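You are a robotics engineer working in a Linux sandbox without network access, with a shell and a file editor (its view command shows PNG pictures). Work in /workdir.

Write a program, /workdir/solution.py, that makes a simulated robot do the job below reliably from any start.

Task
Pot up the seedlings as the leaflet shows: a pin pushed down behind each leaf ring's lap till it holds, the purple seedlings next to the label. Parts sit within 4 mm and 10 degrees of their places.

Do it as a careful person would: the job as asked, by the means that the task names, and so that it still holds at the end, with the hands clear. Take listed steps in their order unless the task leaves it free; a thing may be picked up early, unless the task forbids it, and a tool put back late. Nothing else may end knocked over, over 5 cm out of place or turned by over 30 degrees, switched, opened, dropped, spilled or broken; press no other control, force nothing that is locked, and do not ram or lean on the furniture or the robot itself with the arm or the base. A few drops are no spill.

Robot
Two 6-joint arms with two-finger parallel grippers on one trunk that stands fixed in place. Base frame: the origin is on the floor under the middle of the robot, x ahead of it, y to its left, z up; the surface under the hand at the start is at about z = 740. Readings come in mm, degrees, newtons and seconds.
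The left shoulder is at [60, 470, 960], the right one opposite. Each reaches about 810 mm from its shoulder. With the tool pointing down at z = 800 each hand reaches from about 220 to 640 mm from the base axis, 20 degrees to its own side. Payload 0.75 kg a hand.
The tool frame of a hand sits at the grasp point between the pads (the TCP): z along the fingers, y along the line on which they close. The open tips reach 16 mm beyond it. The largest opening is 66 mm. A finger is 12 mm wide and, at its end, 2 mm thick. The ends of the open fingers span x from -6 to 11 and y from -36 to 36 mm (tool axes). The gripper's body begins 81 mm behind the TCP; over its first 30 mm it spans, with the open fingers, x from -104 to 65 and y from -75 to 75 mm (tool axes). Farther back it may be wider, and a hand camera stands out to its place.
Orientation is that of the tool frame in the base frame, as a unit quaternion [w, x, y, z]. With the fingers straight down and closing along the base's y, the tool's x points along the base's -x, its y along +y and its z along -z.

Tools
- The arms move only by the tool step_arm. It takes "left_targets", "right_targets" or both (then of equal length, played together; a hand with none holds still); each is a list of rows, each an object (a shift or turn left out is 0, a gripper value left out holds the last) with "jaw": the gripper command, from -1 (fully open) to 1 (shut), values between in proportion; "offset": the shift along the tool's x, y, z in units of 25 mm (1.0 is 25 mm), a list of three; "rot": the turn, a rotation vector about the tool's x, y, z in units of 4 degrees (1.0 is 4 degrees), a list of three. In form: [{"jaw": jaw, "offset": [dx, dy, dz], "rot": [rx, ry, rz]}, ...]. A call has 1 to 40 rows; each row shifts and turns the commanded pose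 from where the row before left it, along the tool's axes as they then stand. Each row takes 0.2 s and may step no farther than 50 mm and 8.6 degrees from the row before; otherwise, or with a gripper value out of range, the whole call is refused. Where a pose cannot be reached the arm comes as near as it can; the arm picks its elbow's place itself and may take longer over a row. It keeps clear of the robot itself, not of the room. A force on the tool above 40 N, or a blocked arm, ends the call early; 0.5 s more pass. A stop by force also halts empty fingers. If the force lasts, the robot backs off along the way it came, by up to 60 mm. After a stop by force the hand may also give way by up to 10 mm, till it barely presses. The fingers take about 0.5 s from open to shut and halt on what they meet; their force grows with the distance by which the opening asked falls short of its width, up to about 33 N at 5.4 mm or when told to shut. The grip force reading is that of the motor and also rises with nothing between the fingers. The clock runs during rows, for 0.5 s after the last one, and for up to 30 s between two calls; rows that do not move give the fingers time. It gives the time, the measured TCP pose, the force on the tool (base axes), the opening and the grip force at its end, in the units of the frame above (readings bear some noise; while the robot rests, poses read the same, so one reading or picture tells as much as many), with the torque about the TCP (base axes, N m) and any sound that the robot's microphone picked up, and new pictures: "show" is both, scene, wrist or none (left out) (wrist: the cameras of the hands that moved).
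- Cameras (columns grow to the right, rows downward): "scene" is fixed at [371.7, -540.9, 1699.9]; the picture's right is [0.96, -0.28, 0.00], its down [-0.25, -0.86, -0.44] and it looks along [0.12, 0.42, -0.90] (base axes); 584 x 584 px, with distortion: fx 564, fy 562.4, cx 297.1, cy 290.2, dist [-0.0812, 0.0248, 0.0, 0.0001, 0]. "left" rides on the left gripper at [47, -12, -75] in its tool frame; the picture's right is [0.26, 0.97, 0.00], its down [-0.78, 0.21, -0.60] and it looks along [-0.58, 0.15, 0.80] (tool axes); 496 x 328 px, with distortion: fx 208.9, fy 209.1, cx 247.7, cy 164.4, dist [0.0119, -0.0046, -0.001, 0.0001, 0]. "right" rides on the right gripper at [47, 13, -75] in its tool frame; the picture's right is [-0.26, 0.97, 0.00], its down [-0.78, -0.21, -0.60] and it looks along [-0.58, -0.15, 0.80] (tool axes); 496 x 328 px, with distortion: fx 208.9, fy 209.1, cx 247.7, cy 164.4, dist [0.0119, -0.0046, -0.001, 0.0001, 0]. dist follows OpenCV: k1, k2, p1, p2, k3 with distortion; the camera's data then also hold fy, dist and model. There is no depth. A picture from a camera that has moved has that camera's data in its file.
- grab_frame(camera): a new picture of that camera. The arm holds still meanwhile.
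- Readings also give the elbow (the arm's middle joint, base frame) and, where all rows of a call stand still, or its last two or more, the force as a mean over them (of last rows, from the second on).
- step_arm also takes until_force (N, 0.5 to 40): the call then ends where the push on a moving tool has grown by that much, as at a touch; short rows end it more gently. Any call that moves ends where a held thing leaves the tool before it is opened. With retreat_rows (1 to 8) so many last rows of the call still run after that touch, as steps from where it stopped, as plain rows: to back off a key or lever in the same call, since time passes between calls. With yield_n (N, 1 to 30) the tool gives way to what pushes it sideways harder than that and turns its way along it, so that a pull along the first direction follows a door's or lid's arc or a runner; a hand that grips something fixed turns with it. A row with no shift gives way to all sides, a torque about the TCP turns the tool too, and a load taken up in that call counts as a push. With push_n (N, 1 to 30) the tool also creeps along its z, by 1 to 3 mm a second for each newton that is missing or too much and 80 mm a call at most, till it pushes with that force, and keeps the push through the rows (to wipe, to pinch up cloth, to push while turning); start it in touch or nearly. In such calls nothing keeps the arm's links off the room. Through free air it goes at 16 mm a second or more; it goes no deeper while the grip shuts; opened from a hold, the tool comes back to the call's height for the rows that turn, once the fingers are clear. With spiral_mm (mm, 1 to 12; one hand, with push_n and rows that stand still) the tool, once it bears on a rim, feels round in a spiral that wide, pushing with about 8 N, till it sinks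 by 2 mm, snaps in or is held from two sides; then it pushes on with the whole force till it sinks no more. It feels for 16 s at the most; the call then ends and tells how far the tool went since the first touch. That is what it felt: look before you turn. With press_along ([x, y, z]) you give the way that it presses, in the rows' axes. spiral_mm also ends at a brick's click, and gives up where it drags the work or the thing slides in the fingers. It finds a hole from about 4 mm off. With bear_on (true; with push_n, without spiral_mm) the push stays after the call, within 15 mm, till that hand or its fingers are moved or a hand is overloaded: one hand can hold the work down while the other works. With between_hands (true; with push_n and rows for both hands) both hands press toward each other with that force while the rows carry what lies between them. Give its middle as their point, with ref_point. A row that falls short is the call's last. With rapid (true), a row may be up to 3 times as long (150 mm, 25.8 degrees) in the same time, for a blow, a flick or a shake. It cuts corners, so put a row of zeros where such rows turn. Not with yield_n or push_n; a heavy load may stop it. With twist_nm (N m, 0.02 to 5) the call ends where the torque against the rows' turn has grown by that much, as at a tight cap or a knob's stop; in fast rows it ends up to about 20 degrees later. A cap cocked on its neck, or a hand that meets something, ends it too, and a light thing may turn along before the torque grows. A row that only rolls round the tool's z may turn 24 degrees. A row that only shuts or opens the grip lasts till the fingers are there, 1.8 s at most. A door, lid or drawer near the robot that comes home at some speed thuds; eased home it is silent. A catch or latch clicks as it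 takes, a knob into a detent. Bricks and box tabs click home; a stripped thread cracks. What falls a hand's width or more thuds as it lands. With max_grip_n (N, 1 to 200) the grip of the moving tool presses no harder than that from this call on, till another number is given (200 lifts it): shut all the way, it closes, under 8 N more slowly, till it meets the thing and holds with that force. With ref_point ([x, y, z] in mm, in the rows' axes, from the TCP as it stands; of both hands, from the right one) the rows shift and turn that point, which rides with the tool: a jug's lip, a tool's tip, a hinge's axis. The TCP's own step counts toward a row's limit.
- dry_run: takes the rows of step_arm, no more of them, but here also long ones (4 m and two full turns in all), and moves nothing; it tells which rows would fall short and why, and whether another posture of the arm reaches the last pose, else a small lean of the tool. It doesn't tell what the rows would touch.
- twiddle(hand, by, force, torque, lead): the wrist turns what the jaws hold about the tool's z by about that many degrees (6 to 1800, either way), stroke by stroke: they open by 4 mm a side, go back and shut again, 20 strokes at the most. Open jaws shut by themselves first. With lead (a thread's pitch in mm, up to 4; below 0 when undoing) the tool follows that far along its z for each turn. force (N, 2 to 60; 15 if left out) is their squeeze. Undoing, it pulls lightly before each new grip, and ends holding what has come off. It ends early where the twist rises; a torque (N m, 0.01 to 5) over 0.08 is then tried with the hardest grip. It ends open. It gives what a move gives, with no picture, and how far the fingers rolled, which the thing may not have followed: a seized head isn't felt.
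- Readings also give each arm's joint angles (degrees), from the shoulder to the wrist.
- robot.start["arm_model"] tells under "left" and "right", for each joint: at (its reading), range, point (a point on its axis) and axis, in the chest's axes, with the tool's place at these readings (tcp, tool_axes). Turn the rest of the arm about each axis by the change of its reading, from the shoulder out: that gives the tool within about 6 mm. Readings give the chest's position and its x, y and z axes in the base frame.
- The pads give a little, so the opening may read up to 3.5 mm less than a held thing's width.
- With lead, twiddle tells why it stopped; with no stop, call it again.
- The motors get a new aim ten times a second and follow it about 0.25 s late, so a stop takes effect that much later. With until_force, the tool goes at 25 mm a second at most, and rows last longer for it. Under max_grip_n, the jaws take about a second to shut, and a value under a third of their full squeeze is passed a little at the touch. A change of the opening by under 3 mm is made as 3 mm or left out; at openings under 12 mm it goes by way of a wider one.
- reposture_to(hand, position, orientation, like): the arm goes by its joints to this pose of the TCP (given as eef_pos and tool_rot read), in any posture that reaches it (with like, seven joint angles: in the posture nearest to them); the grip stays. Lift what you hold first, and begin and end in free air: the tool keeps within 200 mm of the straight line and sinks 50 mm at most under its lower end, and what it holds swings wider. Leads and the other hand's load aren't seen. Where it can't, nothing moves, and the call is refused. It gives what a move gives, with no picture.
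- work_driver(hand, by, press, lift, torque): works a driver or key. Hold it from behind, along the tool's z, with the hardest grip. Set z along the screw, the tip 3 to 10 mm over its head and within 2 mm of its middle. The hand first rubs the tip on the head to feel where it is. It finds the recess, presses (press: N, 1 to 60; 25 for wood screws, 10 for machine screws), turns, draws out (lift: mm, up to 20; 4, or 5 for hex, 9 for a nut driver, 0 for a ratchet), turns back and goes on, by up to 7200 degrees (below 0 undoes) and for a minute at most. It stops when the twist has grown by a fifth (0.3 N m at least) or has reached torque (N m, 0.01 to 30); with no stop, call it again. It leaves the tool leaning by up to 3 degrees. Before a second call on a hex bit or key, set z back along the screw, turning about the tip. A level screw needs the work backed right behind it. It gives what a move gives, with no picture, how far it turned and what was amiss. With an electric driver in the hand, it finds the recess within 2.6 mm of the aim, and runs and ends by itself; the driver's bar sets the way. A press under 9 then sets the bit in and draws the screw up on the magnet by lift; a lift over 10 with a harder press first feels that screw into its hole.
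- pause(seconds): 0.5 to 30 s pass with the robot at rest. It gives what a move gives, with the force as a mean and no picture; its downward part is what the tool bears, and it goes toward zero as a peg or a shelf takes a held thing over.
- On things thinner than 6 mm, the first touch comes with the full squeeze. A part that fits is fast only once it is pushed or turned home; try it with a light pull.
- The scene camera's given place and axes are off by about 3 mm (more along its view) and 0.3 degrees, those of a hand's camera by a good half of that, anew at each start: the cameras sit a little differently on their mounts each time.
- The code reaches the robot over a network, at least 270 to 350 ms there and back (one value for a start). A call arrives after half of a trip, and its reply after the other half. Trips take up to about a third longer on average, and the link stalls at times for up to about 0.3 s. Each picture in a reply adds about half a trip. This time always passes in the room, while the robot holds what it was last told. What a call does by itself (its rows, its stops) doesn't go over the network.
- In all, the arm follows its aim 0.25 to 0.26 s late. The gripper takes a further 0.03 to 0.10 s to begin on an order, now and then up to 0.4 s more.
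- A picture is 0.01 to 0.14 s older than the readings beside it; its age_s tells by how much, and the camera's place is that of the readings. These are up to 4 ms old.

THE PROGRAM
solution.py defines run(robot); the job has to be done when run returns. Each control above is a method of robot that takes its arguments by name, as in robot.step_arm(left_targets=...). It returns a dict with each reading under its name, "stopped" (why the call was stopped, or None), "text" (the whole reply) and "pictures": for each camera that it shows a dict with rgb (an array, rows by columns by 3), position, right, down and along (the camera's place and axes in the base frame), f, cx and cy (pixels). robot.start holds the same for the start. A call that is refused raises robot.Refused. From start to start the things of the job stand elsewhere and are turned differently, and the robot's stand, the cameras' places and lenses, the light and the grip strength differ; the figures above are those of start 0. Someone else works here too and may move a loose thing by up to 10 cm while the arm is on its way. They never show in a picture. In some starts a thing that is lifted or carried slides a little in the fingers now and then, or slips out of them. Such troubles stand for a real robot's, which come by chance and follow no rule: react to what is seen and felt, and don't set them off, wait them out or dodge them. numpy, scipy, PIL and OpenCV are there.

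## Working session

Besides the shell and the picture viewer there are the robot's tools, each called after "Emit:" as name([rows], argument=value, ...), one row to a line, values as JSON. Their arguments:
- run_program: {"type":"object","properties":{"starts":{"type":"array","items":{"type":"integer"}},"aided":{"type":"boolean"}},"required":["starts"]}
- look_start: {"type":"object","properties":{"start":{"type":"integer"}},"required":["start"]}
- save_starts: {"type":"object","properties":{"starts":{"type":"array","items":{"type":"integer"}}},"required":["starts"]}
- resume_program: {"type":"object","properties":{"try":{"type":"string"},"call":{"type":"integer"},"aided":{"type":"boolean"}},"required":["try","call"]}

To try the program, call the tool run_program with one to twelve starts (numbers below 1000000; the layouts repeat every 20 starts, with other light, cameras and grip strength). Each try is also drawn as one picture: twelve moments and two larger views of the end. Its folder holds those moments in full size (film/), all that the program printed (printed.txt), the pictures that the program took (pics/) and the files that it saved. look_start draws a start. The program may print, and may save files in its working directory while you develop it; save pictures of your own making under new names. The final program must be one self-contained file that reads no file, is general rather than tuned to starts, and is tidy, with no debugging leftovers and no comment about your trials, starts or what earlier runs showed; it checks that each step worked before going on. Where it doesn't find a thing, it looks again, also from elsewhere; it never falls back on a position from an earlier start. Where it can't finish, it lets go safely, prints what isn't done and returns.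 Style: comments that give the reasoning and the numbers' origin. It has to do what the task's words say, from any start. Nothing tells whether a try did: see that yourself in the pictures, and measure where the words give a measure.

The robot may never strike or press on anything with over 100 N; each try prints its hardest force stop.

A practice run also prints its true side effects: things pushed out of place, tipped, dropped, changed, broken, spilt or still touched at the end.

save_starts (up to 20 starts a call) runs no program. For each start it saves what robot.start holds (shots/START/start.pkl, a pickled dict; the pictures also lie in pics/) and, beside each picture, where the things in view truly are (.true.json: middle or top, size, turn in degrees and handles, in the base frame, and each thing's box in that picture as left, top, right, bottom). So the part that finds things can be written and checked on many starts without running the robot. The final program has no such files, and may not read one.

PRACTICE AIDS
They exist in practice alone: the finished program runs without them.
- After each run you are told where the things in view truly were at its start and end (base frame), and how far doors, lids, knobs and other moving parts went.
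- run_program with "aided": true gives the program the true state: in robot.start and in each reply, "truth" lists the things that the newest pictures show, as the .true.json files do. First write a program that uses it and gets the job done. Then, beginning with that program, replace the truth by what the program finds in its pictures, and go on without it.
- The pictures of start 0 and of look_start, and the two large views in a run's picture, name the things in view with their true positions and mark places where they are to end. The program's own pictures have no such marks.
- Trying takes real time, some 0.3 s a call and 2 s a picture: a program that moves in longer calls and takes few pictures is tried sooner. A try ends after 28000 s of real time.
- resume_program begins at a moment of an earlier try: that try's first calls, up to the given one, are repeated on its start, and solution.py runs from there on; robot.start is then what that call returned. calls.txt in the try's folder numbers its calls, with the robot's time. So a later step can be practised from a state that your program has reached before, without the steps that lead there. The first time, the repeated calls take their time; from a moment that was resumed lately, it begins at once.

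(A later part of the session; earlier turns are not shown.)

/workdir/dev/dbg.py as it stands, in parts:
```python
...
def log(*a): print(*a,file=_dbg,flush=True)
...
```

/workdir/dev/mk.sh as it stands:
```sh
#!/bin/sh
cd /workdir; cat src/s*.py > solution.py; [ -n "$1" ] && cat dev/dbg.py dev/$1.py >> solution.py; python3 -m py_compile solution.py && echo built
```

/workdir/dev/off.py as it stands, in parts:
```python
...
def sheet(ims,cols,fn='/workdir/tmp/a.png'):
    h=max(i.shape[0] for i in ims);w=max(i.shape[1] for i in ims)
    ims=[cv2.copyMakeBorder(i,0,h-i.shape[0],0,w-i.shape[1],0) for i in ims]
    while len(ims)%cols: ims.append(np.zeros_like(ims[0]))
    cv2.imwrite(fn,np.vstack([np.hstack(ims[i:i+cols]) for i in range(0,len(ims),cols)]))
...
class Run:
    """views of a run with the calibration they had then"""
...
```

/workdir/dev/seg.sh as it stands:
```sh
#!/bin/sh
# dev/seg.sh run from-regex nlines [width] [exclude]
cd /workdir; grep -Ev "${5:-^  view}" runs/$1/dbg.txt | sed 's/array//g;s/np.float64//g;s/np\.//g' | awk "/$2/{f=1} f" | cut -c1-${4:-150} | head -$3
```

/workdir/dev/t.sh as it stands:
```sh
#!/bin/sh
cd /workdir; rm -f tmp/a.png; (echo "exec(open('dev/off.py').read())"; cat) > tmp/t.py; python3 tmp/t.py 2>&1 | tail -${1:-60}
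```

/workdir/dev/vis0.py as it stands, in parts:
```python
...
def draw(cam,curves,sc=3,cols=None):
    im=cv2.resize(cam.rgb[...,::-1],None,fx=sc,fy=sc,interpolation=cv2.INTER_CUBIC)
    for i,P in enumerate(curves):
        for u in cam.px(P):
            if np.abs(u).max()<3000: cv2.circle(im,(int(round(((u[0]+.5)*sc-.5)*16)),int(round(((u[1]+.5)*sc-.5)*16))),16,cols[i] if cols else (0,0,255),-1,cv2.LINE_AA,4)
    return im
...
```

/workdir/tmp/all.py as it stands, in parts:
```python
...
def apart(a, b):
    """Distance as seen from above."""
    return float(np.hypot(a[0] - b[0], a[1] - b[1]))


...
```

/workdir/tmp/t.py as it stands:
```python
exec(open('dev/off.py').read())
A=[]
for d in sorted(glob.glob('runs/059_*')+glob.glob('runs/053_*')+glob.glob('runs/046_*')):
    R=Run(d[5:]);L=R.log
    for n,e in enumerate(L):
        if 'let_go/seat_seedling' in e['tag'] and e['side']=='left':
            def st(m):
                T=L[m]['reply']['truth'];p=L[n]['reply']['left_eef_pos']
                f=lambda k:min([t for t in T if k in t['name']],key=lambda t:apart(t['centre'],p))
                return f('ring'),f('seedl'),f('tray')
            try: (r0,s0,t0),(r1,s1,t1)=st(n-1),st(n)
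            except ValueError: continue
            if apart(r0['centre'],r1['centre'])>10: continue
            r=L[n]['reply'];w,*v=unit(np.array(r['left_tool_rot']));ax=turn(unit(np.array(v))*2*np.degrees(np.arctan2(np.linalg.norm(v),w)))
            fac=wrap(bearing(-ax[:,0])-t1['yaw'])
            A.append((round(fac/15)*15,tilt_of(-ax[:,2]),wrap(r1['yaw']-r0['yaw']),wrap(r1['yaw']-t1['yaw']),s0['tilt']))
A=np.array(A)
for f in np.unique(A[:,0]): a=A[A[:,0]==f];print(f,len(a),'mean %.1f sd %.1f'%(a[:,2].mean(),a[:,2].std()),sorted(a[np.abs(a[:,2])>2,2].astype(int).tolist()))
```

```bash
cd /workdir && grep -h "TURN\|FAILED\|STOP" runs/065_start60/dbg.txt | cut -c1-150
```

```text
TURN before (([360.0, 59.0, 771.0], -180.0, 0), ([360.0, 57.0, 795.0], -178.0, 0), ([359.0, 77.0, 786.0], -139.0, 3))
TURN seen (np.True_, np.float64(-178.9))
TURN after (([361.0, 59.0, 771.0], -176.0, 0), ([361.0, 56.0, 795.0], -175.0, 0), ([359.0, 76.0, 786.0], -134.0, 3))
TURN before (([429.0, 60.0, 771.0], -180.0, 0), ([429.0, 58.0, 795.0], -178.0, 0), ([429.0, 78.0, 786.0], -144.0, 3))
TURN seen (np.True_, np.float64(-179.7))
 STOP left stopped in row 3 (left hand): the held thing left the tool; the commanded pose is now the  [427.8   52.22 790.24] 33.1 5.3
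TURN after (([429.0, 60.0, 771.0], 175.0, 0), ([428.0, 57.0, 795.0], 175.0, 0), ([431.0, 78.0, 786.0], -148.0, 3))
TURN before (([500.0, 62.0, 771.0], -180.0, 0), ([500.0, 59.0, 795.0], -179.0, 0), ([500.0, 80.0, 786.0], -148.0, 2))
TURN seen (np.True_, np.float64(179.7))
 STOP left stopped in row 4 (left hand): the held thing left the tool; the commanded pose is now the  [497.47  53.86 789.  ] 33.5 5.8
TURN after (([500.0, 61.0, 771.0], -176.0, 0), ([500.0, 59.0, 795.0], -178.0, 0), ([498.0, 79.0, 786.0], -144.0, 2))
TURN before (([359.0, 129.0, 771.0], 178.0, 0), ([359.0, 125.0, 795.0], -177.0, 0), ([360.0, 147.0, 786.0], -144.0, 3))
TURN seen (np.True_, np.float64(178.6))
 STOP left stopped in row 4 (left hand): the held thing left the tool; the commanded pose is now the  [357.49 119.53 789.66] 33.4 6.0
TURN after (([359.0, 128.0, 771.0], 174.0, 0), ([358.0, 126.0, 795.0], 177.0, 0), None)
TURN before (([427.0, 130.0, 771.0], -179.0, 0), ([428.0, 127.0, 795.0], -178.0, 0), None)
TURN seen (np.True_, np.float64(-178.6))
 STOP left stopped in row 4 (left hand): the held thing left the tool; the commanded pose is now the  [426.34 121.42 789.26] 37.1 7.3
TURN after (([428.0, 129.0, 771.0], -175.0, 0), ([428.0, 127.0, 795.0], -178.0, 0), None)
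TURN before (([499.0, 131.0, 771.0], 176.0, 0), ([499.0, 129.0, 795.0], -178.0, 0), None)
TURN seen (np.True_, np.float64(176.0))
TURN after (([499.0, 131.0, 771.0], 176.0, 0), ([499.0, 129.0, 795.0], -178.0, 0), None)
```

```bash
cd /workdir && dev/mk.sh e20 && cp -r src tmp/src_ctx11b
```

```text
built
```

Emit:
run_program(starts=[74,75,76,77,78,79,80,81,82,83], aided=true)

```text
start 74: the program ran to its end; ended at 1473 s after 549 calls; force stops 0; side effects: none; picture: runs/066_start74/film.png
truly, at the start (base frame, mm): black potting tray middle [512.0, 27.0, 757.0], turned -100.0 degrees; rolled leaf ring middle [399.0, 456.0, 765.0], turned -88.0 degrees; green plug seedling middle [378.0, -175.0, 789.0], turned 160.0 degrees; rolled leaf ring middle [382.0, 382.0, 765.0], turned -143.0 degrees; green plug seedling middle [510.0, -245.0, 789.0], turned -90.0 degrees; rolled leaf ring middle [481.0, 435.0, 765.0], turned -43.0 degrees; green plug seedling middle [395.0, -325.0, 789.0], turned -90.0 degrees; rolled leaf ring middle [462.0, 361.0, 765.0], turned -98.0 degrees; purple plug seedling middle [510.0, -177.0, 789.0], turned -150.0 degrees; rolled leaf ring middle [561.0, 420.0, 765.0], turned -123.0 degrees; purple plug seedling middle [394.0, -263.0, 789.0], turned 152.0 degrees; rolled leaf ring middle [543.0, 341.0, 765.0], turned -68.0 degrees; purple plug seedling middle [510.0, -325.0, 789.0], turned -90.0 degrees; yellow row label middle [601.0, -225.0, 789.0], turned -90.0 degrees; palm rib pin middle [367.0, 304.0, 768.0], turned 167.0 degrees; palm rib pin middle [410.0, 294.0, 768.0], turned 167.0 degrees
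truly, at the end (base frame, mm): black potting tray middle [429.0, 106.0, 757.0], turned -179.0 degrees; rolled leaf ring middle [357.0, 151.0, 771.0], turned 179.0 degrees; green plug seedling middle [428.0, 151.0, 795.0], turned -176.0 degrees; rolled leaf ring middle [499.0, 155.0, 771.0], turned 178.0 degrees; green plug seedling middle [358.0, 150.0, 795.0], turned -178.0 degrees; rolled leaf ring middle [429.0, 83.0, 771.0], turned 180.0 degrees; green plug seedling middle [499.0, 152.0, 795.0], turned -177.0 degrees; rolled leaf ring middle [359.0, 81.0, 771.0], turned 179.0 degrees; purple plug seedling middle [499.0, 83.0, 795.0], turned -178.0 degrees; rolled leaf ring middle [429.0, 154.0, 771.0], turned 180.0 degrees; purple plug seedling middle [360.0, 80.0, 795.0], turned -178.0 degrees; rolled leaf ring middle [499.0, 86.0, 771.0], turned -177.0 degrees; purple plug seedling middle [429.0, 82.0, 795.0], turned -179.0 degrees; yellow row label middle [431.0, 30.0, 795.0], turned 1.0 degrees; palm rib pin middle [429.0, 101.0, 786.0], turned -163.0 degrees; palm rib pin middle [498.0, 104.0, 786.0], turned -160.0 degrees
All six seedlings are potted up, and the label is in.

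start 75: the program ran to its end; ended at 1561 s after 581 calls; force stops 1, the hardest at 46 N; side effects: none; picture: runs/066_start75/film.png
truly, at the start (base frame, mm): black potting tray middle [456.0, 43.0, 757.0], turned -99.0 degrees; rolled leaf ring middle [320.0, 426.0, 765.0], turned -75.0 degrees; green plug seedling middle [334.0, -195.0, 789.0], turned -84.0 degrees; rolled leaf ring middle [321.0, 351.0, 765.0], turned -130.0 degrees; green plug seedling middle [456.0, -263.0, 789.0], turned -84.0 degrees; rolled leaf ring middle [405.0, 425.0, 765.0], turned -30.0 degrees; green plug seedling middle [350.0, -354.0, 789.0], turned -84.0 degrees; rolled leaf ring middle [403.0, 349.0, 765.0], turned -85.0 degrees; purple plug seedling middle [448.0, -183.0, 789.0], turned -84.0 degrees; rolled leaf ring middle [486.0, 427.0, 765.0], turned -110.0 degrees; purple plug seedling middle [342.0, -275.0, 789.0], turned -84.0 degrees; rolled leaf ring middle [486.0, 347.0, 765.0], turned -55.0 degrees; purple plug seedling middle [464.0, -343.0, 789.0], turned -84.0 degrees; yellow row label middle [544.0, -234.0, 789.0], turned -84.0 degrees; parts board middle [426.0, -266.0, 754.0], turned -84.0 degrees
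truly, at the end (base frame, mm): black potting tray middle [386.0, 74.0, 757.0], turned -178.0 degrees; rolled leaf ring middle [314.0, 119.0, 771.0], turned -178.0 degrees; green plug seedling middle [384.0, 119.0, 795.0], turned -178.0 degrees; rolled leaf ring middle [454.0, 124.0, 771.0], turned -180.0 degrees; green plug seedling middle [314.0, 117.0, 795.0], turned -177.0 degrees; rolled leaf ring middle [386.0, 53.0, 771.0], turned -179.0 degrees; green plug seedling middle [454.0, 122.0, 795.0], turned -177.0 degrees; rolled leaf ring middle [317.0, 49.0, 771.0], turned -176.0 degrees; purple plug seedling middle [318.0, 46.0, 795.0], turned -178.0 degrees; rolled leaf ring middle [384.0, 122.0, 771.0], turned -179.0 degrees; purple plug seedling middle [456.0, 53.0, 795.0], turned -178.0 degrees; rolled leaf ring middle [456.0, 56.0, 771.0], turned 180.0 degrees; purple plug seedling middle [385.0, 51.0, 795.0], turned -178.0 degrees; yellow row label middle [388.0, 0.0, 795.0], turned 2.0 degrees; palm rib pin middle [386.0, 71.0, 786.0], turned -141.0 degrees; palm rib pin middle [454.0, 142.0, 786.0], turned -153.0 degrees
ring 1: the ring is no longer where it was
ring 1: the left arm stopped: stopped in row 5 (left hand): the force on the tool passed its limit at 46 N (the readings are from after the stop); the commanded pose is now the measured one
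All six seedlings are potted up, and the label is in.

start 76: the program ran to its end; ended at 1498 s after 568 calls; force stops 0; side effects: none; picture: runs/066_start76/film.png
truly, at the start (base frame, mm): black potting tray middle [536.0, 40.0, 757.0], turned -103.0 degrees; rolled leaf ring middle [423.0, 410.0, 765.0], turned -77.0 degrees; green plug seedling middle [423.0, -177.0, 789.0], turned -137.0 degrees; rolled leaf ring middle [420.0, 334.0, 765.0], turned -132.0 degrees; green plug seedling middle [553.0, -241.0, 789.0], turned -86.0 degrees; rolled leaf ring middle [507.0, 405.0, 765.0], turned -32.0 degrees; green plug seedling middle [444.0, -328.0, 789.0], turned -86.0 degrees; rolled leaf ring middle [503.0, 329.0, 765.0], turned -87.0 degrees; purple plug seedling middle [548.0, -161.0, 789.0], turned -86.0 degrees; rolled leaf ring middle [589.0, 405.0, 765.0], turned -112.0 degrees; purple plug seedling middle [439.0, -248.0, 789.0], turned -86.0 degrees; rolled leaf ring middle [586.0, 325.0, 765.0], turned -57.0 degrees; purple plug seedling middle [559.0, -321.0, 789.0], turned -86.0 degrees; yellow row label middle [643.0, -215.0, 789.0], turned -86.0 degrees; parts board middle [523.0, -243.0, 754.0], turned -86.0 degrees; parts board middle [540.0, 336.0, 786.0], turned -92.0 degrees
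truly, at the end (base frame, mm): black potting tray middle [477.0, 105.0, 757.0], turned -180.0 degrees; rolled leaf ring middle [547.0, 153.0, 771.0], turned -180.0 degrees; green plug seedling middle [546.0, 151.0, 795.0], turned -179.0 degrees; rolled leaf ring middle [476.0, 153.0, 771.0], turned -180.0 degrees; green plug seedling middle [407.0, 150.0, 795.0], turned -180.0 degrees; rolled leaf ring middle [477.0, 83.0, 771.0], turned -178.0 degrees; green plug seedling middle [475.0, 152.0, 795.0], turned -179.0 degrees; rolled leaf ring middle [407.0, 83.0, 771.0], turned -180.0 degrees; purple plug seedling middle [476.0, 82.0, 795.0], turned -179.0 degrees; rolled leaf ring middle [408.0, 152.0, 771.0], turned -177.0 degrees; purple plug seedling middle [547.0, 81.0, 795.0], turned 178.0 degrees; rolled leaf ring middle [547.0, 83.0, 771.0], turned 178.0 degrees; purple plug seedling middle [407.0, 81.0, 795.0], turned 179.0 degrees; yellow row label middle [477.0, 29.0, 795.0], turned 0.0 degrees; palm rib pin middle [476.0, 101.0, 786.0], turned -139.0 degrees; palm rib pin middle [547.0, 171.0, 786.0], turned -157.0 degrees
All six seedlings are potted up, and the label is in.

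start 77: the program ran to its end; ended at 1477 s after 562 calls; force stops 0; side effects: none; picture: runs/066_start77/film.png
truly, at the start (base frame, mm): black potting tray middle [440.0, 36.0, 757.0], turned -89.0 degrees; rolled leaf ring middle [309.0, 425.0, 765.0], turned -72.0 degrees; green plug seedling middle [346.0, -155.0, 789.0], turned -97.0 degrees; rolled leaf ring middle [314.0, 350.0, 765.0], turned -127.0 degrees; green plug seedling middle [450.0, -249.0, 789.0], turned -97.0 degrees; rolled leaf ring middle [393.0, 429.0, 765.0], turned -27.0 degrees; green plug seedling middle [326.0, -314.0, 789.0], turned -97.0 degrees; rolled leaf ring middle [396.0, 353.0, 765.0], turned -82.0 degrees; purple plug seedling middle [460.0, -170.0, 789.0], turned -97.0 degrees; rolled leaf ring middle [474.0, 437.0, 765.0], turned -107.0 degrees; purple plug seedling middle [336.0, -235.0, 789.0], turned -97.0 degrees; rolled leaf ring middle [479.0, 357.0, 765.0], turned -52.0 degrees; purple plug seedling middle [440.0, -328.0, 789.0], turned -97.0 degrees; yellow row label middle [543.0, -240.0, 789.0], turned -97.0 degrees; palm rib pin middle [321.0, 271.0, 768.0], turned -177.0 degrees; palm rib pin middle [365.0, 274.0, 768.0], turned -177.0 degrees
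truly, at the end (base frame, mm): black potting tray middle [381.0, 69.0, 757.0], turned -178.0 degrees; rolled leaf ring middle [450.0, 118.0, 771.0], turned 179.0 degrees; green plug seedling middle [450.0, 116.0, 795.0], turned -177.0 degrees; rolled leaf ring middle [379.0, 116.0, 771.0], turned -178.0 degrees; rolled leaf ring middle [452.0, 48.0, 771.0], turned -179.0 degrees; green plug seedling middle [381.0, 114.0, 795.0], turned -177.0 degrees; rolled leaf ring middle [313.0, 43.0, 771.0], turned 179.0 degrees; purple plug seedling middle [383.0, 44.0, 795.0], turned -177.0 degrees; purple plug seedling middle [452.0, 46.0, 795.0], turned -177.0 degrees; rolled leaf ring middle [382.0, 46.0, 771.0], turned -178.0 degrees; yellow row label middle [384.0, -5.0, 795.0], turned 2.0 degrees; palm rib pin middle [381.0, 64.0, 786.0], turned -137.0 degrees; palm rib pin middle [450.0, 136.0, 788.0], turned -151.0 degrees; parts board middle [433.0, 364.0, 786.0], turned -87.0 degrees; parts board middle [420.0, -245.0, 754.0], turned -97.0 degrees; seed cloth middle [626.0, -451.0, 764.0], its own corners [[527.0, -431.0, 754.0], [601.0, -459.0, 741.0], [719.0, -468.0, 741.0], [619.0, -410.0, 778.0]], 14% lying open
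All six seedlings are potted up, and the label is in.

start 78: the program ran to its end; ended at 1484 s after 537 calls; force stops 0; side effects: none; picture: runs/066_start78/film.png
truly, at the start (base frame, mm): black potting tray middle [425.0, 86.0, 757.0], turned -109.0 degrees; rolled leaf ring middle [318.0, 469.0, 765.0], turned -67.0 degrees; green plug seedling middle [334.0, -134.0, 789.0], turned -86.0 degrees; rolled leaf ring middle [329.0, 394.0, 765.0], turned -122.0 degrees; green plug seedling middle [454.0, -206.0, 789.0], turned -86.0 degrees; rolled leaf ring middle [401.0, 479.0, 765.0], turned -22.0 degrees; green plug seedling middle [344.0, -294.0, 789.0], turned -86.0 degrees; rolled leaf ring middle [410.0, 403.0, 765.0], turned -77.0 degrees; purple plug seedling middle [448.0, -126.0, 789.0], turned -86.0 degrees; rolled leaf ring middle [494.0, 494.0, 765.0], turned -117.0 degrees; purple plug seedling middle [339.0, -214.0, 789.0], turned -86.0 degrees; rolled leaf ring middle [493.0, 413.0, 765.0], turned -47.0 degrees; purple plug seedling middle [459.0, -286.0, 789.0], turned -86.0 degrees; yellow row label middle [543.0, -180.0, 789.0], turned -86.0 degrees; palm rib pin middle [342.0, 316.0, 768.0], turned -172.0 degrees; palm rib pin middle [386.0, 322.0, 768.0], turned -172.0 degrees
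truly, at the end (base frame, mm): black potting tray middle [387.0, 71.0, 757.0], turned -178.0 degrees; rolled leaf ring middle [456.0, 120.0, 771.0], turned 177.0 degrees; green plug seedling middle [456.0, 118.0, 795.0], turned -178.0 degrees; rolled leaf ring middle [386.0, 118.0, 771.0], turned -179.0 degrees; green plug seedling middle [317.0, 115.0, 795.0], turned -178.0 degrees; rolled leaf ring middle [388.0, 48.0, 771.0], turned 179.0 degrees; green plug seedling middle [386.0, 116.0, 795.0], turned -179.0 degrees; rolled leaf ring middle [318.0, 47.0, 771.0], turned -178.0 degrees; purple plug seedling middle [388.0, 46.0, 795.0], turned -176.0 degrees; rolled leaf ring middle [315.0, 117.0, 771.0], turned -176.0 degrees; purple plug seedling middle [457.0, 47.0, 795.0], turned -178.0 degrees; rolled leaf ring middle [457.0, 51.0, 771.0], turned -175.0 degrees; purple plug seedling middle [318.0, 44.0, 795.0], turned -178.0 degrees; yellow row label middle [389.0, -3.0, 795.0], turned 1.0 degrees; palm rib pin middle [389.0, 66.0, 787.0], turned -110.0 degrees; palm rib pin middle [457.0, 138.0, 786.0], turned -141.0 degrees
All six seedlings are potted up, and the label is in.

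start 79: the program ran to its end; ended at 1529 s after 560 calls; force stops 0; side effects: none; picture: runs/066_start79/film.png
truly, at the start (base frame, mm): black potting tray middle [455.0, 57.0, 757.0], turned -96.0 degrees; rolled leaf ring middle [310.0, 404.0, 765.0], turned -75.0 degrees; green plug seedling middle [332.0, -169.0, 789.0], turned 108.0 degrees; rolled leaf ring middle [307.0, 335.0, 765.0], turned 91.0 degrees; green plug seedling middle [459.0, -248.0, 789.0], turned -90.0 degrees; rolled leaf ring middle [394.0, 403.0, 765.0], turned -30.0 degrees; green plug seedling middle [345.0, -329.0, 789.0], turned -90.0 degrees; rolled leaf ring middle [393.0, 327.0, 765.0], turned -85.0 degrees; purple plug seedling middle [459.0, -168.0, 789.0], turned -90.0 degrees; rolled leaf ring middle [476.0, 406.0, 765.0], turned -110.0 degrees; purple plug seedling middle [344.0, -249.0, 789.0], turned -90.0 degrees; rolled leaf ring middle [476.0, 325.0, 765.0], turned -55.0 degrees; purple plug seedling middle [460.0, -328.0, 789.0], turned -90.0 degrees; yellow row label middle [550.0, -228.0, 789.0], turned -90.0 degrees; palm rib pin middle [313.0, 249.0, 768.0], turned -180.0 degrees; palm rib pin middle [357.0, 249.0, 768.0], turned -180.0 degrees
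truly, at the end (base frame, mm): black potting tray middle [387.0, 69.0, 757.0], turned -178.0 degrees; rolled leaf ring middle [455.0, 120.0, 771.0], turned 177.0 degrees; green plug seedling middle [386.0, 117.0, 795.0], turned -177.0 degrees; rolled leaf ring middle [385.0, 118.0, 771.0], turned -180.0 degrees; rolled leaf ring middle [387.0, 48.0, 771.0], turned -177.0 degrees; green plug seedling middle [455.0, 119.0, 795.0], turned -177.0 degrees; purple plug seedling middle [459.0, 48.0, 795.0], turned -178.0 degrees; purple plug seedling middle [387.0, 46.0, 795.0], turned -178.0 degrees; rolled leaf ring middle [458.0, 49.0, 771.0], turned -177.0 degrees; yellow row label middle [390.0, -6.0, 795.0], turned 1.0 degrees; palm rib pin middle [387.0, 66.0, 787.0], turned -141.0 degrees; palm rib pin middle [457.0, 67.0, 786.0], turned -141.0 degrees; palm rib pin middle [456.0, 138.0, 786.0], turned -141.0 degrees; parts board middle [431.0, 336.0, 786.0], turned -90.0 degrees; parts board middle [429.0, -249.0, 754.0], turned -90.0 degrees; seed cloth middle [626.0, -451.0, 764.0], its own corners [[527.0, -431.0, 754.0], [601.0, -459.0, 741.0], [719.0, -468.0, 741.0], [619.0, -410.0, 778.0]], 14% lying open
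ring 2: the ring is no longer where it was
All six seedlings are potted up, and the label is in.

start 80: the program ran to its end; ended at 1448 s after 552 calls; force stops 0; side effects: none; picture: runs/066_start80/film.png
truly, at the start (base frame, mm): black potting tray middle [503.0, -23.0, 757.0], turned -97.0 degrees; rolled leaf ring middle [374.0, 390.0, 765.0], turned -78.0 degrees; green plug seedling middle [385.0, -238.0, 789.0], turned -86.0 degrees; rolled leaf ring middle [370.0, 314.0, 765.0], turned -133.0 degrees; green plug seedling middle [505.0, -309.0, 789.0], turned -86.0 degrees; rolled leaf ring middle [458.0, 384.0, 765.0], turned -33.0 degrees; green plug seedling middle [397.0, -397.0, 789.0], turned -86.0 degrees; rolled leaf ring middle [452.0, 308.0, 765.0], turned -88.0 degrees; purple plug seedling middle [499.0, -229.0, 789.0], turned -86.0 degrees; rolled leaf ring middle [539.0, 382.0, 765.0], turned -113.0 degrees; purple plug seedling middle [391.0, -318.0, 789.0], turned -86.0 degrees; rolled leaf ring middle [535.0, 302.0, 765.0], turned -58.0 degrees; purple plug seedling middle [516.0, -405.0, 789.0], turned 121.0 degrees; yellow row label middle [594.0, -282.0, 789.0], turned -86.0 degrees; palm rib pin middle [367.0, 235.0, 768.0], turned 177.0 degrees; palm rib pin middle [411.0, 233.0, 768.0], turned 177.0 degrees
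truly, at the end (base frame, mm): black potting tray middle [429.0, 81.0, 757.0], turned -179.0 degrees; rolled leaf ring middle [498.0, 130.0, 771.0], turned -178.0 degrees; green plug seedling middle [500.0, 127.0, 795.0], turned -178.0 degrees; rolled leaf ring middle [428.0, 129.0, 771.0], turned -180.0 degrees; green plug seedling middle [359.0, 125.0, 795.0], turned -178.0 degrees; rolled leaf ring middle [428.0, 57.0, 771.0], turned -179.0 degrees; green plug seedling middle [429.0, 126.0, 795.0], turned -178.0 degrees; rolled leaf ring middle [360.0, 57.0, 771.0], turned -177.0 degrees; purple plug seedling middle [430.0, 55.0, 795.0], turned -178.0 degrees; rolled leaf ring middle [357.0, 127.0, 771.0], turned -180.0 degrees; purple plug seedling middle [499.0, 57.0, 795.0], turned -178.0 degrees; rolled leaf ring middle [499.0, 59.0, 771.0], turned 178.0 degrees; purple plug seedling middle [361.0, 54.0, 795.0], turned -178.0 degrees; yellow row label middle [431.0, 7.0, 795.0], turned 1.0 degrees; palm rib pin middle [428.0, 75.0, 786.0], turned -140.0 degrees; palm rib pin middle [500.0, 77.0, 786.0], turned -148.0 degrees
All six seedlings are potted up, and the label is in.

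start 81: the program ran to its end; ended at 1512 s after 570 calls; force stops 0; side effects: none; picture: runs/066_start81/film.png
truly, at the start (base frame, mm): black potting tray middle [475.0, 45.0, 757.0], turned -79.0 degrees; rolled leaf ring middle [313.0, 424.0, 765.0], turned -78.0 degrees; green plug seedling middle [352.0, -185.0, 789.0], turned -90.0 degrees; rolled leaf ring middle [309.0, 348.0, 765.0], turned -133.0 degrees; green plug seedling middle [468.0, -264.0, 789.0], turned -90.0 degrees; rolled leaf ring middle [397.0, 418.0, 765.0], turned -33.0 degrees; green plug seedling middle [354.0, -345.0, 789.0], turned -90.0 degrees; rolled leaf ring middle [392.0, 342.0, 765.0], turned -88.0 degrees; purple plug seedling middle [467.0, -184.0, 789.0], turned -90.0 degrees; rolled leaf ring middle [479.0, 417.0, 765.0], turned -113.0 degrees; purple plug seedling middle [353.0, -265.0, 789.0], turned -90.0 degrees; rolled leaf ring middle [475.0, 337.0, 765.0], turned -58.0 degrees; purple plug seedling middle [469.0, -344.0, 789.0], turned -90.0 degrees; yellow row label middle [559.0, -243.0, 789.0], turned -90.0 degrees; palm rib pin middle [308.0, 269.0, 768.0], turned 177.0 degrees; palm rib pin middle [352.0, 267.0, 768.0], turned 177.0 degrees
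truly, at the end (base frame, mm): black potting tray middle [386.0, 72.0, 757.0], turned -178.0 degrees; rolled leaf ring middle [453.0, 122.0, 771.0], turned -179.0 degrees; green plug seedling middle [385.0, 118.0, 795.0], turned -178.0 degrees; rolled leaf ring middle [385.0, 120.0, 771.0], turned 178.0 degrees; green plug seedling middle [315.0, 116.0, 795.0], turned -178.0 degrees; rolled leaf ring middle [456.0, 53.0, 771.0], turned -177.0 degrees; green plug seedling middle [454.0, 120.0, 795.0], turned -178.0 degrees; rolled leaf ring middle [317.0, 48.0, 771.0], turned -180.0 degrees; purple plug seedling middle [387.0, 48.0, 795.0], turned -178.0 degrees; rolled leaf ring middle [314.0, 119.0, 771.0], turned -180.0 degrees; purple plug seedling middle [317.0, 47.0, 795.0], turned -177.0 degrees; rolled leaf ring middle [386.0, 49.0, 771.0], turned 180.0 degrees; purple plug seedling middle [456.0, 51.0, 795.0], turned -178.0 degrees; yellow row label middle [387.0, -1.0, 795.0], turned 2.0 degrees; palm rib pin middle [386.0, 67.0, 787.0], turned -143.0 degrees; palm rib pin middle [455.0, 70.0, 787.0], turned -142.0 degrees
ring 5: the ring is no longer in the hand
All six seedlings are potted up, and the label is in.

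start 82: the program ran to its end; ended at 1392 s after 535 calls; force stops 0; side effects: none; picture: runs/066_start82/film.png
truly, at the start (base frame, mm): black potting tray middle [452.0, 42.0, 757.0], turned -115.0 degrees; rolled leaf ring middle [317.0, 441.0, 765.0], turned -75.0 degrees; green plug seedling middle [349.0, -185.0, 789.0], turned -88.0 degrees; rolled leaf ring middle [318.0, 366.0, 765.0], turned -130.0 degrees; green plug seedling middle [466.0, -261.0, 789.0], turned -88.0 degrees; rolled leaf ring middle [401.0, 440.0, 765.0], turned -30.0 degrees; green plug seedling middle [339.0, -335.0, 789.0], turned 109.0 degrees; rolled leaf ring middle [400.0, 364.0, 765.0], turned -85.0 degrees; purple plug seedling middle [464.0, -181.0, 789.0], turned -88.0 degrees; rolled leaf ring middle [483.0, 443.0, 765.0], turned -110.0 degrees; purple plug seedling middle [351.0, -265.0, 789.0], turned -88.0 degrees; rolled leaf ring middle [484.0, 362.0, 765.0], turned -55.0 degrees; purple plug seedling middle [469.0, -341.0, 789.0], turned -88.0 degrees; yellow row label middle [557.0, -239.0, 789.0], turned -88.0 degrees; palm rib pin middle [320.0, 287.0, 768.0], turned 180.0 degrees; palm rib pin middle [364.0, 287.0, 768.0], turned 180.0 degrees
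truly, at the end (base frame, mm): black potting tray middle [390.0, 70.0, 757.0], turned -179.0 degrees; rolled leaf ring middle [460.0, 119.0, 771.0], turned 178.0 degrees; green plug seedling middle [389.0, 116.0, 795.0], turned -179.0 degrees; rolled leaf ring middle [389.0, 119.0, 771.0], turned -178.0 degrees; green plug seedling middle [320.0, 114.0, 795.0], turned -178.0 degrees; rolled leaf ring middle [461.0, 49.0, 771.0], turned -179.0 degrees; green plug seedling middle [460.0, 116.0, 795.0], turned -178.0 degrees; rolled leaf ring middle [321.0, 47.0, 771.0], turned 179.0 degrees; purple plug seedling middle [391.0, 46.0, 795.0], turned -178.0 degrees; rolled leaf ring middle [319.0, 116.0, 771.0], turned -180.0 degrees; purple plug seedling middle [322.0, 45.0, 795.0], turned -178.0 degrees; rolled leaf ring middle [390.0, 48.0, 771.0], turned 180.0 degrees; purple plug seedling middle [461.0, 48.0, 795.0], turned -178.0 degrees; yellow row label middle [392.0, -4.0, 795.0], turned 1.0 degrees; palm rib pin middle [390.0, 66.0, 786.0], turned -142.0 degrees; palm rib pin middle [461.0, 67.0, 786.0], turned -137.0 degrees
All six seedlings are potted up, and the label is in.

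start 83: the program ran to its end; ended at 1015 s after 369 calls; force stops 0; side effects: none; picture: runs/066_start83/film.png
truly, at the start (base frame, mm): black potting tray middle [438.0, 24.0, 757.0], turned -89.0 degrees; rolled leaf ring middle [322.0, 385.0, 765.0], turned -80.0 degrees; green plug seedling middle [345.0, -215.0, 789.0], turned -90.0 degrees; rolled leaf ring middle [316.0, 310.0, 765.0], turned -135.0 degrees; green plug seedling middle [460.0, -295.0, 789.0], turned -90.0 degrees; rolled leaf ring middle [406.0, 376.0, 765.0], turned -35.0 degrees; green plug seedling middle [345.0, -375.0, 789.0], turned -90.0 degrees; rolled leaf ring middle [397.0, 300.0, 765.0], turned -90.0 degrees; purple plug seedling middle [460.0, -215.0, 789.0], turned -90.0 degrees; rolled leaf ring middle [487.0, 372.0, 765.0], turned -115.0 degrees; purple plug seedling middle [351.0, -280.0, 789.0], turned 151.0 degrees; rolled leaf ring middle [480.0, 292.0, 765.0], turned -60.0 degrees; purple plug seedling middle [460.0, -375.0, 789.0], turned -90.0 degrees; yellow row label middle [551.0, -275.0, 789.0], turned -90.0 degrees; palm rib pin middle [311.0, 231.0, 768.0], turned 175.0 degrees; palm rib pin middle [355.0, 227.0, 768.0], turned 175.0 degrees
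truly, at the end (base frame, mm): black potting tray middle [378.0, 59.0, 757.0], turned -179.0 degrees; rolled leaf ring middle [448.0, 108.0, 771.0], turned -179.0 degrees; green plug seedling middle [345.0, -215.0, 789.0], turned -90.0 degrees; rolled leaf ring middle [378.0, 106.0, 771.0], turned 180.0 degrees; green plug seedling middle [460.0, -295.0, 789.0], turned -90.0 degrees; rolled leaf ring middle [379.0, 35.0, 771.0], turned 180.0 degrees; green plug seedling middle [345.0, -375.0, 789.0], turned -90.0 degrees; rolled leaf ring middle [309.0, 35.0, 771.0], turned 177.0 degrees; purple plug seedling middle [460.0, -215.0, 789.0], turned -90.0 degrees; purple plug seedling middle [351.0, -280.0, 789.0], turned 151.0 degrees; rolled leaf ring middle [448.0, 38.0, 771.0], turned 178.0 degrees; purple plug seedling middle [460.0, -375.0, 789.0], turned -90.0 degrees; yellow row label middle [551.0, -275.0, 789.0], turned -90.0 degrees; palm rib pin middle [449.0, 56.0, 786.0], turned -142.0 degrees; parts board middle [436.0, 306.0, 786.0], turned -95.0 degrees; parts board middle [430.0, -295.0, 754.0], turned -90.0 degrees
pin 4: the pin does not snap in
pin 4: the ring sits 16.7 mm and 3 degrees off
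ring 4: the ring is no longer where it was
ring 4: no ring is seen
ring 4: no ring is seen
ring 4: no ring is seen
ring 4: no ring is seen
ring 4: no ring is seen
Giving up: no ring is seen
Not done: ring 4, pin 4, pin 5, pin 6, seedling 1, seedling 2, seedling 3, seedling 4, seedling 5, seedling 6, label 1, last look 1
```

```bash
cd /workdir; dev/seg.sh 066_start83 '## pin 3' 75 175 'xxxx'
```

```text
## pin 3 t=636
  view 75 _follow/take/take_pin t=641
 trim [-3.08  1.48  0.2 ] -> [-1.02 -0.43  0.2 ] 1.6s
take ('pin', 'at', (([444.6, 222.2, 789. ]), 142.2, 0.0), 'true', ([444.0, 219.0, 768.0], 175.0, 2), 'lean 0', 'w', 1.9)
  view 76 _follow/carry/seat_pin t=659
carry (([4.4, 0.3, 6.8]), ([0.3, 1.9, 0. ]), 'sh 1.00', 'w', 2.2)
  view 77 _follow/seat_pin/work t=661
see_ring ((([308.9, 106.8, 788.4]), -179.0, 0.4), False_, 'tip in ring', ([  2.4, -22.4,   9.6]))
 trim [  2.63  -1.79 -12.31] -> [  0.05  -0.49 -11.83] 1.9s
  bear z 795.8 load 1.2 [-1.1  1.4 10. ] lag 1.3 F 3.3 w 2.2
 trim [  1.08  -1.37 -10.03] -> [-0.04  0.08 -9.64] 1.6s
  bear z 793.4 load 1.2 [ 0.1 -0.8  7.6] lag -0.2 F 3.3 w 2.2
 trim [-0.11  0.78 -7.64] -> [ 0.35 -0.42 -7.44] 1.6s
  bear z 791.5 load 1.2 [-0.1 -0.3  5.7] lag -0.1 F 3.5 w 2.2
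 trim [ 0.09  0.27 -5.74] -> [ 0.09  0.27 -5.74] 0.0s
  bear z 789.6 load 1.2 [ 0.1 -0.6  3.8] lag -0.3 F 3.0 w 2.2
 trim [-0.09  0.57 -3.84] -> [-0.09  0.57 -3.84] 0.0s
  bear z 788.8 load 1.2 [ 0.1 -0.7  3. ] lag 0.6 F 4.4 w 2.2
 trim [-0.08  0.68 -3.04] -> [-0.08  0.68 -3.04] 0.0s
  bear z 786.8 load 1.9 [-0.9  0.9  1. ] lag 0.4 F 4.8 w 2.4
 trim [ 0.95 -0.86 -1.03] -> [ 0.1  -0.21 -0.64] 1.6s
  bear z 785.1 load 1.9 [-0.8  0.3 -0.7] lag 0.9 F 5.7 w 2.3
 trim [ 0.79 -0.31  0.66] -> [0.12 0.15 0.95] 3.2s
  bear z 783.5 load 1.9 [-1.3  1.  -2.3] lag 1.0 F 5.5 w 2.3
ease [-0.9  0.6 -5. ]
  view 78 seat_pin/work t=682
see_ring ((([309.5, 108.9, 789. ]), -179.0, 3.2), False, 'tip in ring', ([  1.5, -19.8,  -4.5]))
  bear z 783.4 load 1.5 [-0.1  0.2 20.5] lag 1.4 F 5.4 w 2.2
  bear z 781.9 load 3.2 [-0.5  0.8 19. ] lag 2.5 F 6.4 w 2.2
  bear z 778.5 load 4.5 [-1.5  2.  15.6] lag 3.1 F 6.7 w 2.3
  bear z 771.4 load 5.2 [-3.2  3.9  8.5] lag 1.0 F 2.9 w 2.2
  bear z 767.8 load 2.7 [-1.   1.5  4.9] lag 0.3 F 3.2 w 2.2
  bear z 767.2 load 1.8 [-0.5  1.1  4.3] lag 1.4 F 6.7 w 2.2
  bear z 764.8 load 3.2 [-0.   0.8  1.9] lag 2.1 F 4.9 w 2.0
  bear z 761.0 load 4.0 [-0.9  2.2 -1.9] lag 2.3 F 7.1 w 2.2
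press (False, ([-0.7,  1.9, -0.9]))
FAILED pin 3 the pin does not snap in
## pin 3 t=692
  view 79 _follow/carry/seat_pin t=694
carry (([4.4, 2.9, 6.8]), ([-1.1, -8.8,  0.2]), 'sh 0.56', 'w', 2.2)
  view 80 _follow/look_at/see_tray/seat_pin t=698
track_tray (1.1, ([ 379.2,   63.2, -179.6]))
  view 81 _follow/look_at/examine/check t=701
track_tray (0.6, ([ 378.7,   63.1, -179.5]))
  view 82 _follow/look_at/examine/check t=705
track_tray (0.8, ([ 379.3,   63. , -179.4]))
  view 83 _follow/look_at/examine/check t=711
track_tray (0.7, ([ 378.9,   62.6, -179.5]))
check TROUBLE the ring sits 16.7 mm and 3 degrees off
FAILED pin 3 the ring sits 16.7 mm and 3 degrees off
 trim [1.35 0.17 1.17] -> [-0.29 -0.13  1.54] 1.9s
 SOUND .0001], [0.0, 1.0, 0.0001], [-0.0001, -0.0001, 1.0]] heard: snap
  view 84 _follow/let_go/put_back/work t=728
## ring 3 t=728
find ('ring', None, (([297.2, 113. , 798.7]), -179.2, 3.1), 2)
  view 85 _follow/take/seat_ring t=732
take TROUBLE the ring is no longer where it was
FAILED ring 3 the ring is no longer where it was
## ring 3 t=732
  view 86 _follow/look_at/examine/dropped_in t=736
track_tray (0.2, ([ 378.9,   62.8, -179.5]))
  view 87 _follow/look_at/examine/dropped_in t=740
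track_tray (0.4, ([ 379.2,   63. , -179.5]))
  view 88 _follow/look_at/examine/dropped_in t=746
track_tray (0.6, ([ 378.9,   63.2, -179.4]))
  view 89 _follow/look_at/find t=750
  view 90 _follow/look_at/find t=753
  view 91 _follow/look_at/find t=756
  view 92 _follow/look_at/find t=761
  view 93 _follow/look_at/find t=764
  view 94 _follow/look_at/find t=767
  view 95 _follow/look_at/find t=770
  view 96 _follow/look_at/find t=775
  view 97 _follow/look_at/find t=779
  view 98 _follow/look_at/find t=782
```

```bash
cd /workdir && dev/seg.sh 066_start75 '## ring 0' 40 175 'trim|bear'; echo; dev/seg.sh 066_start77 '## pin 5' 50 150 'trim|view' | tail -24
```

```text
## ring 0 t=146
  view 22 _follow/look_at/find t=151
find ('ring', None, (([408.6, 346.2, 786.5]), -86.8, 0.9), 4)
  view 23 _follow/take/seat_ring t=156
take TROUBLE the ring is no longer where it was
FAILED ring 0 the ring is no longer where it was
## ring 0 t=156
  view 24 _follow/look_at/examine/dropped_in t=163
track_tray (0.6, ([ 386. ,   70.2, -178.7]))
  view 25 _follow/look_at/examine/dropped_in t=167
track_tray (0.5, ([ 386.3,   70.4, -178.8]))
  view 26 _follow/look_at/examine/dropped_in t=173
track_tray (0.6, ([ 385.8,   70.3, -178.7]))
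  view 27 _follow/look_at/find t=179
find ('ring', None, (([389.6, 289.6, 784.5]), -83.2, 0.5), 5)
  view 28 _follow/take/seat_ring t=185
 STOP left stopped in row 5 (left hand): the force on the tool passed its limit at 46 N (the readings [397.86 286.77 802.29] 57.5 0.1
take TROUBLE the left arm stopped: stopped in row 5 (left hand): the force on the tool passed its limit at 46 N (the readings are from after the stop); the commanded pose is n
FAILED ring 0 the left arm stopped: stopped in row 5 (left hand): the force on the tool passed its limit at 46 N (the readings are from after the stop); the commanded pose is 
## ring 0 t=189
  view 29 _follow/look_at/examine/dropped_in t=198
track_tray (0.3, ([ 386. ,   70.2, -178.7]))
  view 30 _follow/look_at/examine/dropped_in t=203
track_tray (0.4, ([ 386.1,   70.6, -178.7]))
  view 31 _follow/look_at/examine/dropped_in t=209
track_tray (0.8, ([ 385.4,   70.8, -178.7]))
  view 32 _follow/look_at/find t=214
find ('ring', None, (([389.8, 288.7, 785.3]), -83.0, 0.5), 5)
  view 33 _follow/take/seat_ring t=220
take ('ring', 'at', (([390.5, 287.9, 783.4]), -82.8, 0.0), 'true', ([386.0, 291.0, 765.0], -81.0, 0), 'lean 4', 'w', 35.0)
  view 34 _follow/carry/hover t=248
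carry (([ 2.9, -0.8, -3.2]), ([ 0.4,  0.4, -1.7]), 'sh 0.99', 'w', 35.0)
track_tray (1.1, ([ 385.9,   70.1, -178.8]))
  view 35 _follow/carry/hover t=251
carry (([ 2.9, -0.8, -3.3]), ([1. , 0.3, 0.2]), 'sh 0.99', 'w', 35.0)
track_tray (0.3, ([ 386.1,   70.2, -178.8]))
 STOP left stopped in row 4 (left hand): the held thing left the tool; the commanded pose is now the  [318.68  41.89 786.45] 35.0 1.4
  view 36 seat_ring/work t=265
INCOLLAR (0.6, ([-0.02, -0.07, -1.  ]), ([-0.8,  0.2, -0.1])) ([316.0, 50.0, 772.0], -178.0, 1)
  view 37 _follow/let_go/seat_ring t=271

carry (([3.3, 0.1, 7.9]), ([1.1, 0.4, 0.3]), 'sh 0.76', 'w', 26.3)
track_tray (0.8, ([ 383.4,   69.4, -178.5]))
carry (([3.3, 0.1, 7.9]), ([ 0.2,  0.1, -0.2]), 'sh 0.73', 'w', 26.3)
track_tray (0.5, ([ 383.4,   69.4, -178.3]))
check ('seedling', 0, (([ 69.6,  25.5, 794.3]), 1.4, 0.6), 'true', ([313.0, 41.0, 795.0], -176.0, 0), 'tray', [([381.0, 69.0, 757.0], -178.0)])
## seedling 1 t=879
find ('seedling', 'purple', (([ 460.6, -172.9,  785.5]), -99.5, 0.0), 3)
relay_place (([267., -48., 780.]), -178.3, 0.0)
take ('seedling', 'at', (([ 459.3, -172.6,  786.5]), -97.6, 0.0), 'true', ([460.0, -170.0, 789.0], -97.0, 0), 'lean 0', 'w', 26.3)
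carry (([ 4.9, -0.5,  5.9]), ([-0.1, -0.4,  0. ]), 'sh 0.71', 'w', 26.3)
take ('seedling', 'at', (([268.7, -46.1, 779.3]), -178.1, 0.0), 'true', ([266.0, -46.0, 781.0], -177.0, 1), 'lean 1', 'w', 26.3)
carry (([4. , 0.1, 5.3]), ([ 0.1, -1. ,  0.1]), 'sh 0.74', 'w', 26.3)
track_tray (1.1, ([ 383.7,   69.1, -178.6]))
carry (([4. , 0.1, 5.3]), ([ 0.3, -0. , -0. ]), 'sh 0.67', 'w', 26.3)
track_tray (0.4, ([ 383.8,   69.2, -178.7]))
check ('seedling', 1, (([  0.6,  25.6, 794.9]), 0.6, 0.2), 'true', ([383.0, 44.0, 795.0], -177.0, 0), 'tray', [([381.0, 69.0, 757.0], -178.0)])
## seedling 2 t=977
find ('seedling', 'purple', (([ 336.6, -236.9,  785.6]), -98.2, 0.0), 4)
relay_place (([267., -48., 780.]), -178.7, 0.0)
take ('seedling', 'at', (([ 335.2, -236.4,  786.6]), -97.3, 0.0), 'true', ([335.0, -236.0, 789.0], -97.0, 1), 'lean 0', 'w', 26.9)
carry (([ 4.4, -0.7,  5.9]), ([ 0.2, -1.4, -0.3]), 'sh 0.70', 'w', 26.9)
take ('seedling', 'at', (([268.7, -47.2, 779.5]), -179.4, 0.0), 'true', ([268.0, -49.0, 781.0], -179.0, 2), 'lean 4', 'w', 26.0)
carry (([1.5, 0.2, 4.7]), ([-2. , -0.6,  0.6]), 'sh 0.74', 'w', 26.0)
track_tray (1.2, ([ 382.9,   69. , -178.6]))
```

```bash
cd /workdir && for d in runs/066_*; do echo -n "${d#runs/} "; grep -A4 "^take ('pin" $d/dbg.txt | grep "^take\|^carry" | sed 's/.*w., //; s/)//' | tr '\n' ' '; grep -h INCOLLAR $d/dbg.txt | sed 's/INCOLLAR (\([0-9]*\).*/\1/' | tr '\n' ','; echo; done; dev/t.sh 40 <<'E'
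R=Run('066_start83');ims=[]
for n in range(75,86):
    v=R[n];r=R.log[n]['reply']
    print(n,r['left_grip_force'],r['left_width'],[(t['name'][-4:],t['centre'],t['yaw'],t['tilt']) for t in r['truth'] if ('ring' in t['name'] or 'pin' in t['name']) and min(apart(t['centre'],[308,112,0]),apart(t['centre'],r['left_eef_pos']))<32])
    if n in (76,77,78,79,81,84): ims.append(draw(v,None,sc=2.4,crop=(160,0,340,170),text=n,gain=1.2))
sheet(ims,3)
E
```

```text
066_start74 2.2 1.4 1.8 1.8 2.2 1.4 1.8 1.8 1.6 1.6 2.2 1.4 0,5,1,6,0,1,
066_start75 1.5 1.5 2.2 1.4 2.0 1.4 2.2 1.1 1.5 1.5 1.3 1.3 0,0,6,0,1,0,
066_start76 1.5 1.8 1.2 1.5 2.0 1.0 1.5 1.5 2.2 1.5 1.8 1.8 2,1,1,6,2,1,
066_start77 2.0 1.4 1.7 1.7 1.7 1.7 2.0 1.1 1.4 1.4 1.4 1.4 1,0,4,1,1,0,
066_start78 1.4 1.4 2.2 1.1 2.2 2.2 2.2 1.4 1.4 1.4 1.4 1.4 0,1,0,0,2,7,
066_start79 2.2 1.1 2.0 2.0 1.7 1.7 2.2 1.4 1.7 2.0 1.4 1.4 0,0,0,0,2,0,
066_start80 1.9 1.9 2.2 1.5 1.5 1.9 1.5 1.5 1.5 1.5 1.5 1.5 1,3,2,6,2,1,
066_start81 1.8 1.8 2.2 1.4 2.0 1.6 1.6 1.6 1.4 1.6 2.0 1.6 0,2,2,0,0,1,
066_start82 2.3 2.3 1.7 1.7 2.2 1.4 1.6 1.7 1.3 1.6 1.6 1.8 0,5,0,1,0,5,
066_start83 1.8 1.8 2.2 1.4 1.8 1.8 1.9 2.2 3,0,0,0,0,0,
75 0.1 23.8 [('ring', [308.0, 106.0, 771.0], -180.0, 0), (' pin', [443.0, 219.0, 768.0], 175.0, 2)]
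76 6.3 2.2 [('ring', [308.0, 106.0, 771.0], -180.0, 0), (' pin', [310.0, 133.0, 840.0], -142.0, 1)]
77 6.0 2.2 [('ring', [308.0, 106.0, 771.0], -180.0, 0), (' pin', [306.0, 125.0, 817.0], -142.0, 2)]
78 6.0 2.2 [('ring', [308.0, 107.0, 772.0], 180.0, 3), (' pin', [307.0, 124.0, 808.0], -142.0, 7)]
79 6.0 2.2 [('ring', [307.0, 113.0, 830.0], -176.0, 5), (' pin', [304.0, 132.0, 853.0], -134.0, 5)]
80 6.2 2.2 [('ring', [378.0, 106.0, 771.0], 180.0, 0), ('ring', [342.0, 98.0, 894.0], 147.0, 14)]
81 6.0 2.2 [('ring', [300.0, 103.0, 843.0], 144.0, 9), (' pin', [309.0, 121.0, 865.0], -174.0, 8)]
82 6.3 2.2 [('ring', [300.0, 107.0, 843.0], 113.0, 9), (' pin', [317.0, 117.0, 865.0], 155.0, 9)]
83 5.9 2.2 [('ring', [300.0, 101.0, 842.0], 174.0, 8), (' pin', [299.0, 121.0, 864.0], -145.0, 8)]
84 0.1 24.1 [('ring', [439.0, 205.0, 772.0], 154.0, 24), (' pin', [445.0, 214.0, 794.0], -168.0, 24)]
85 0.1 58.1 []
```

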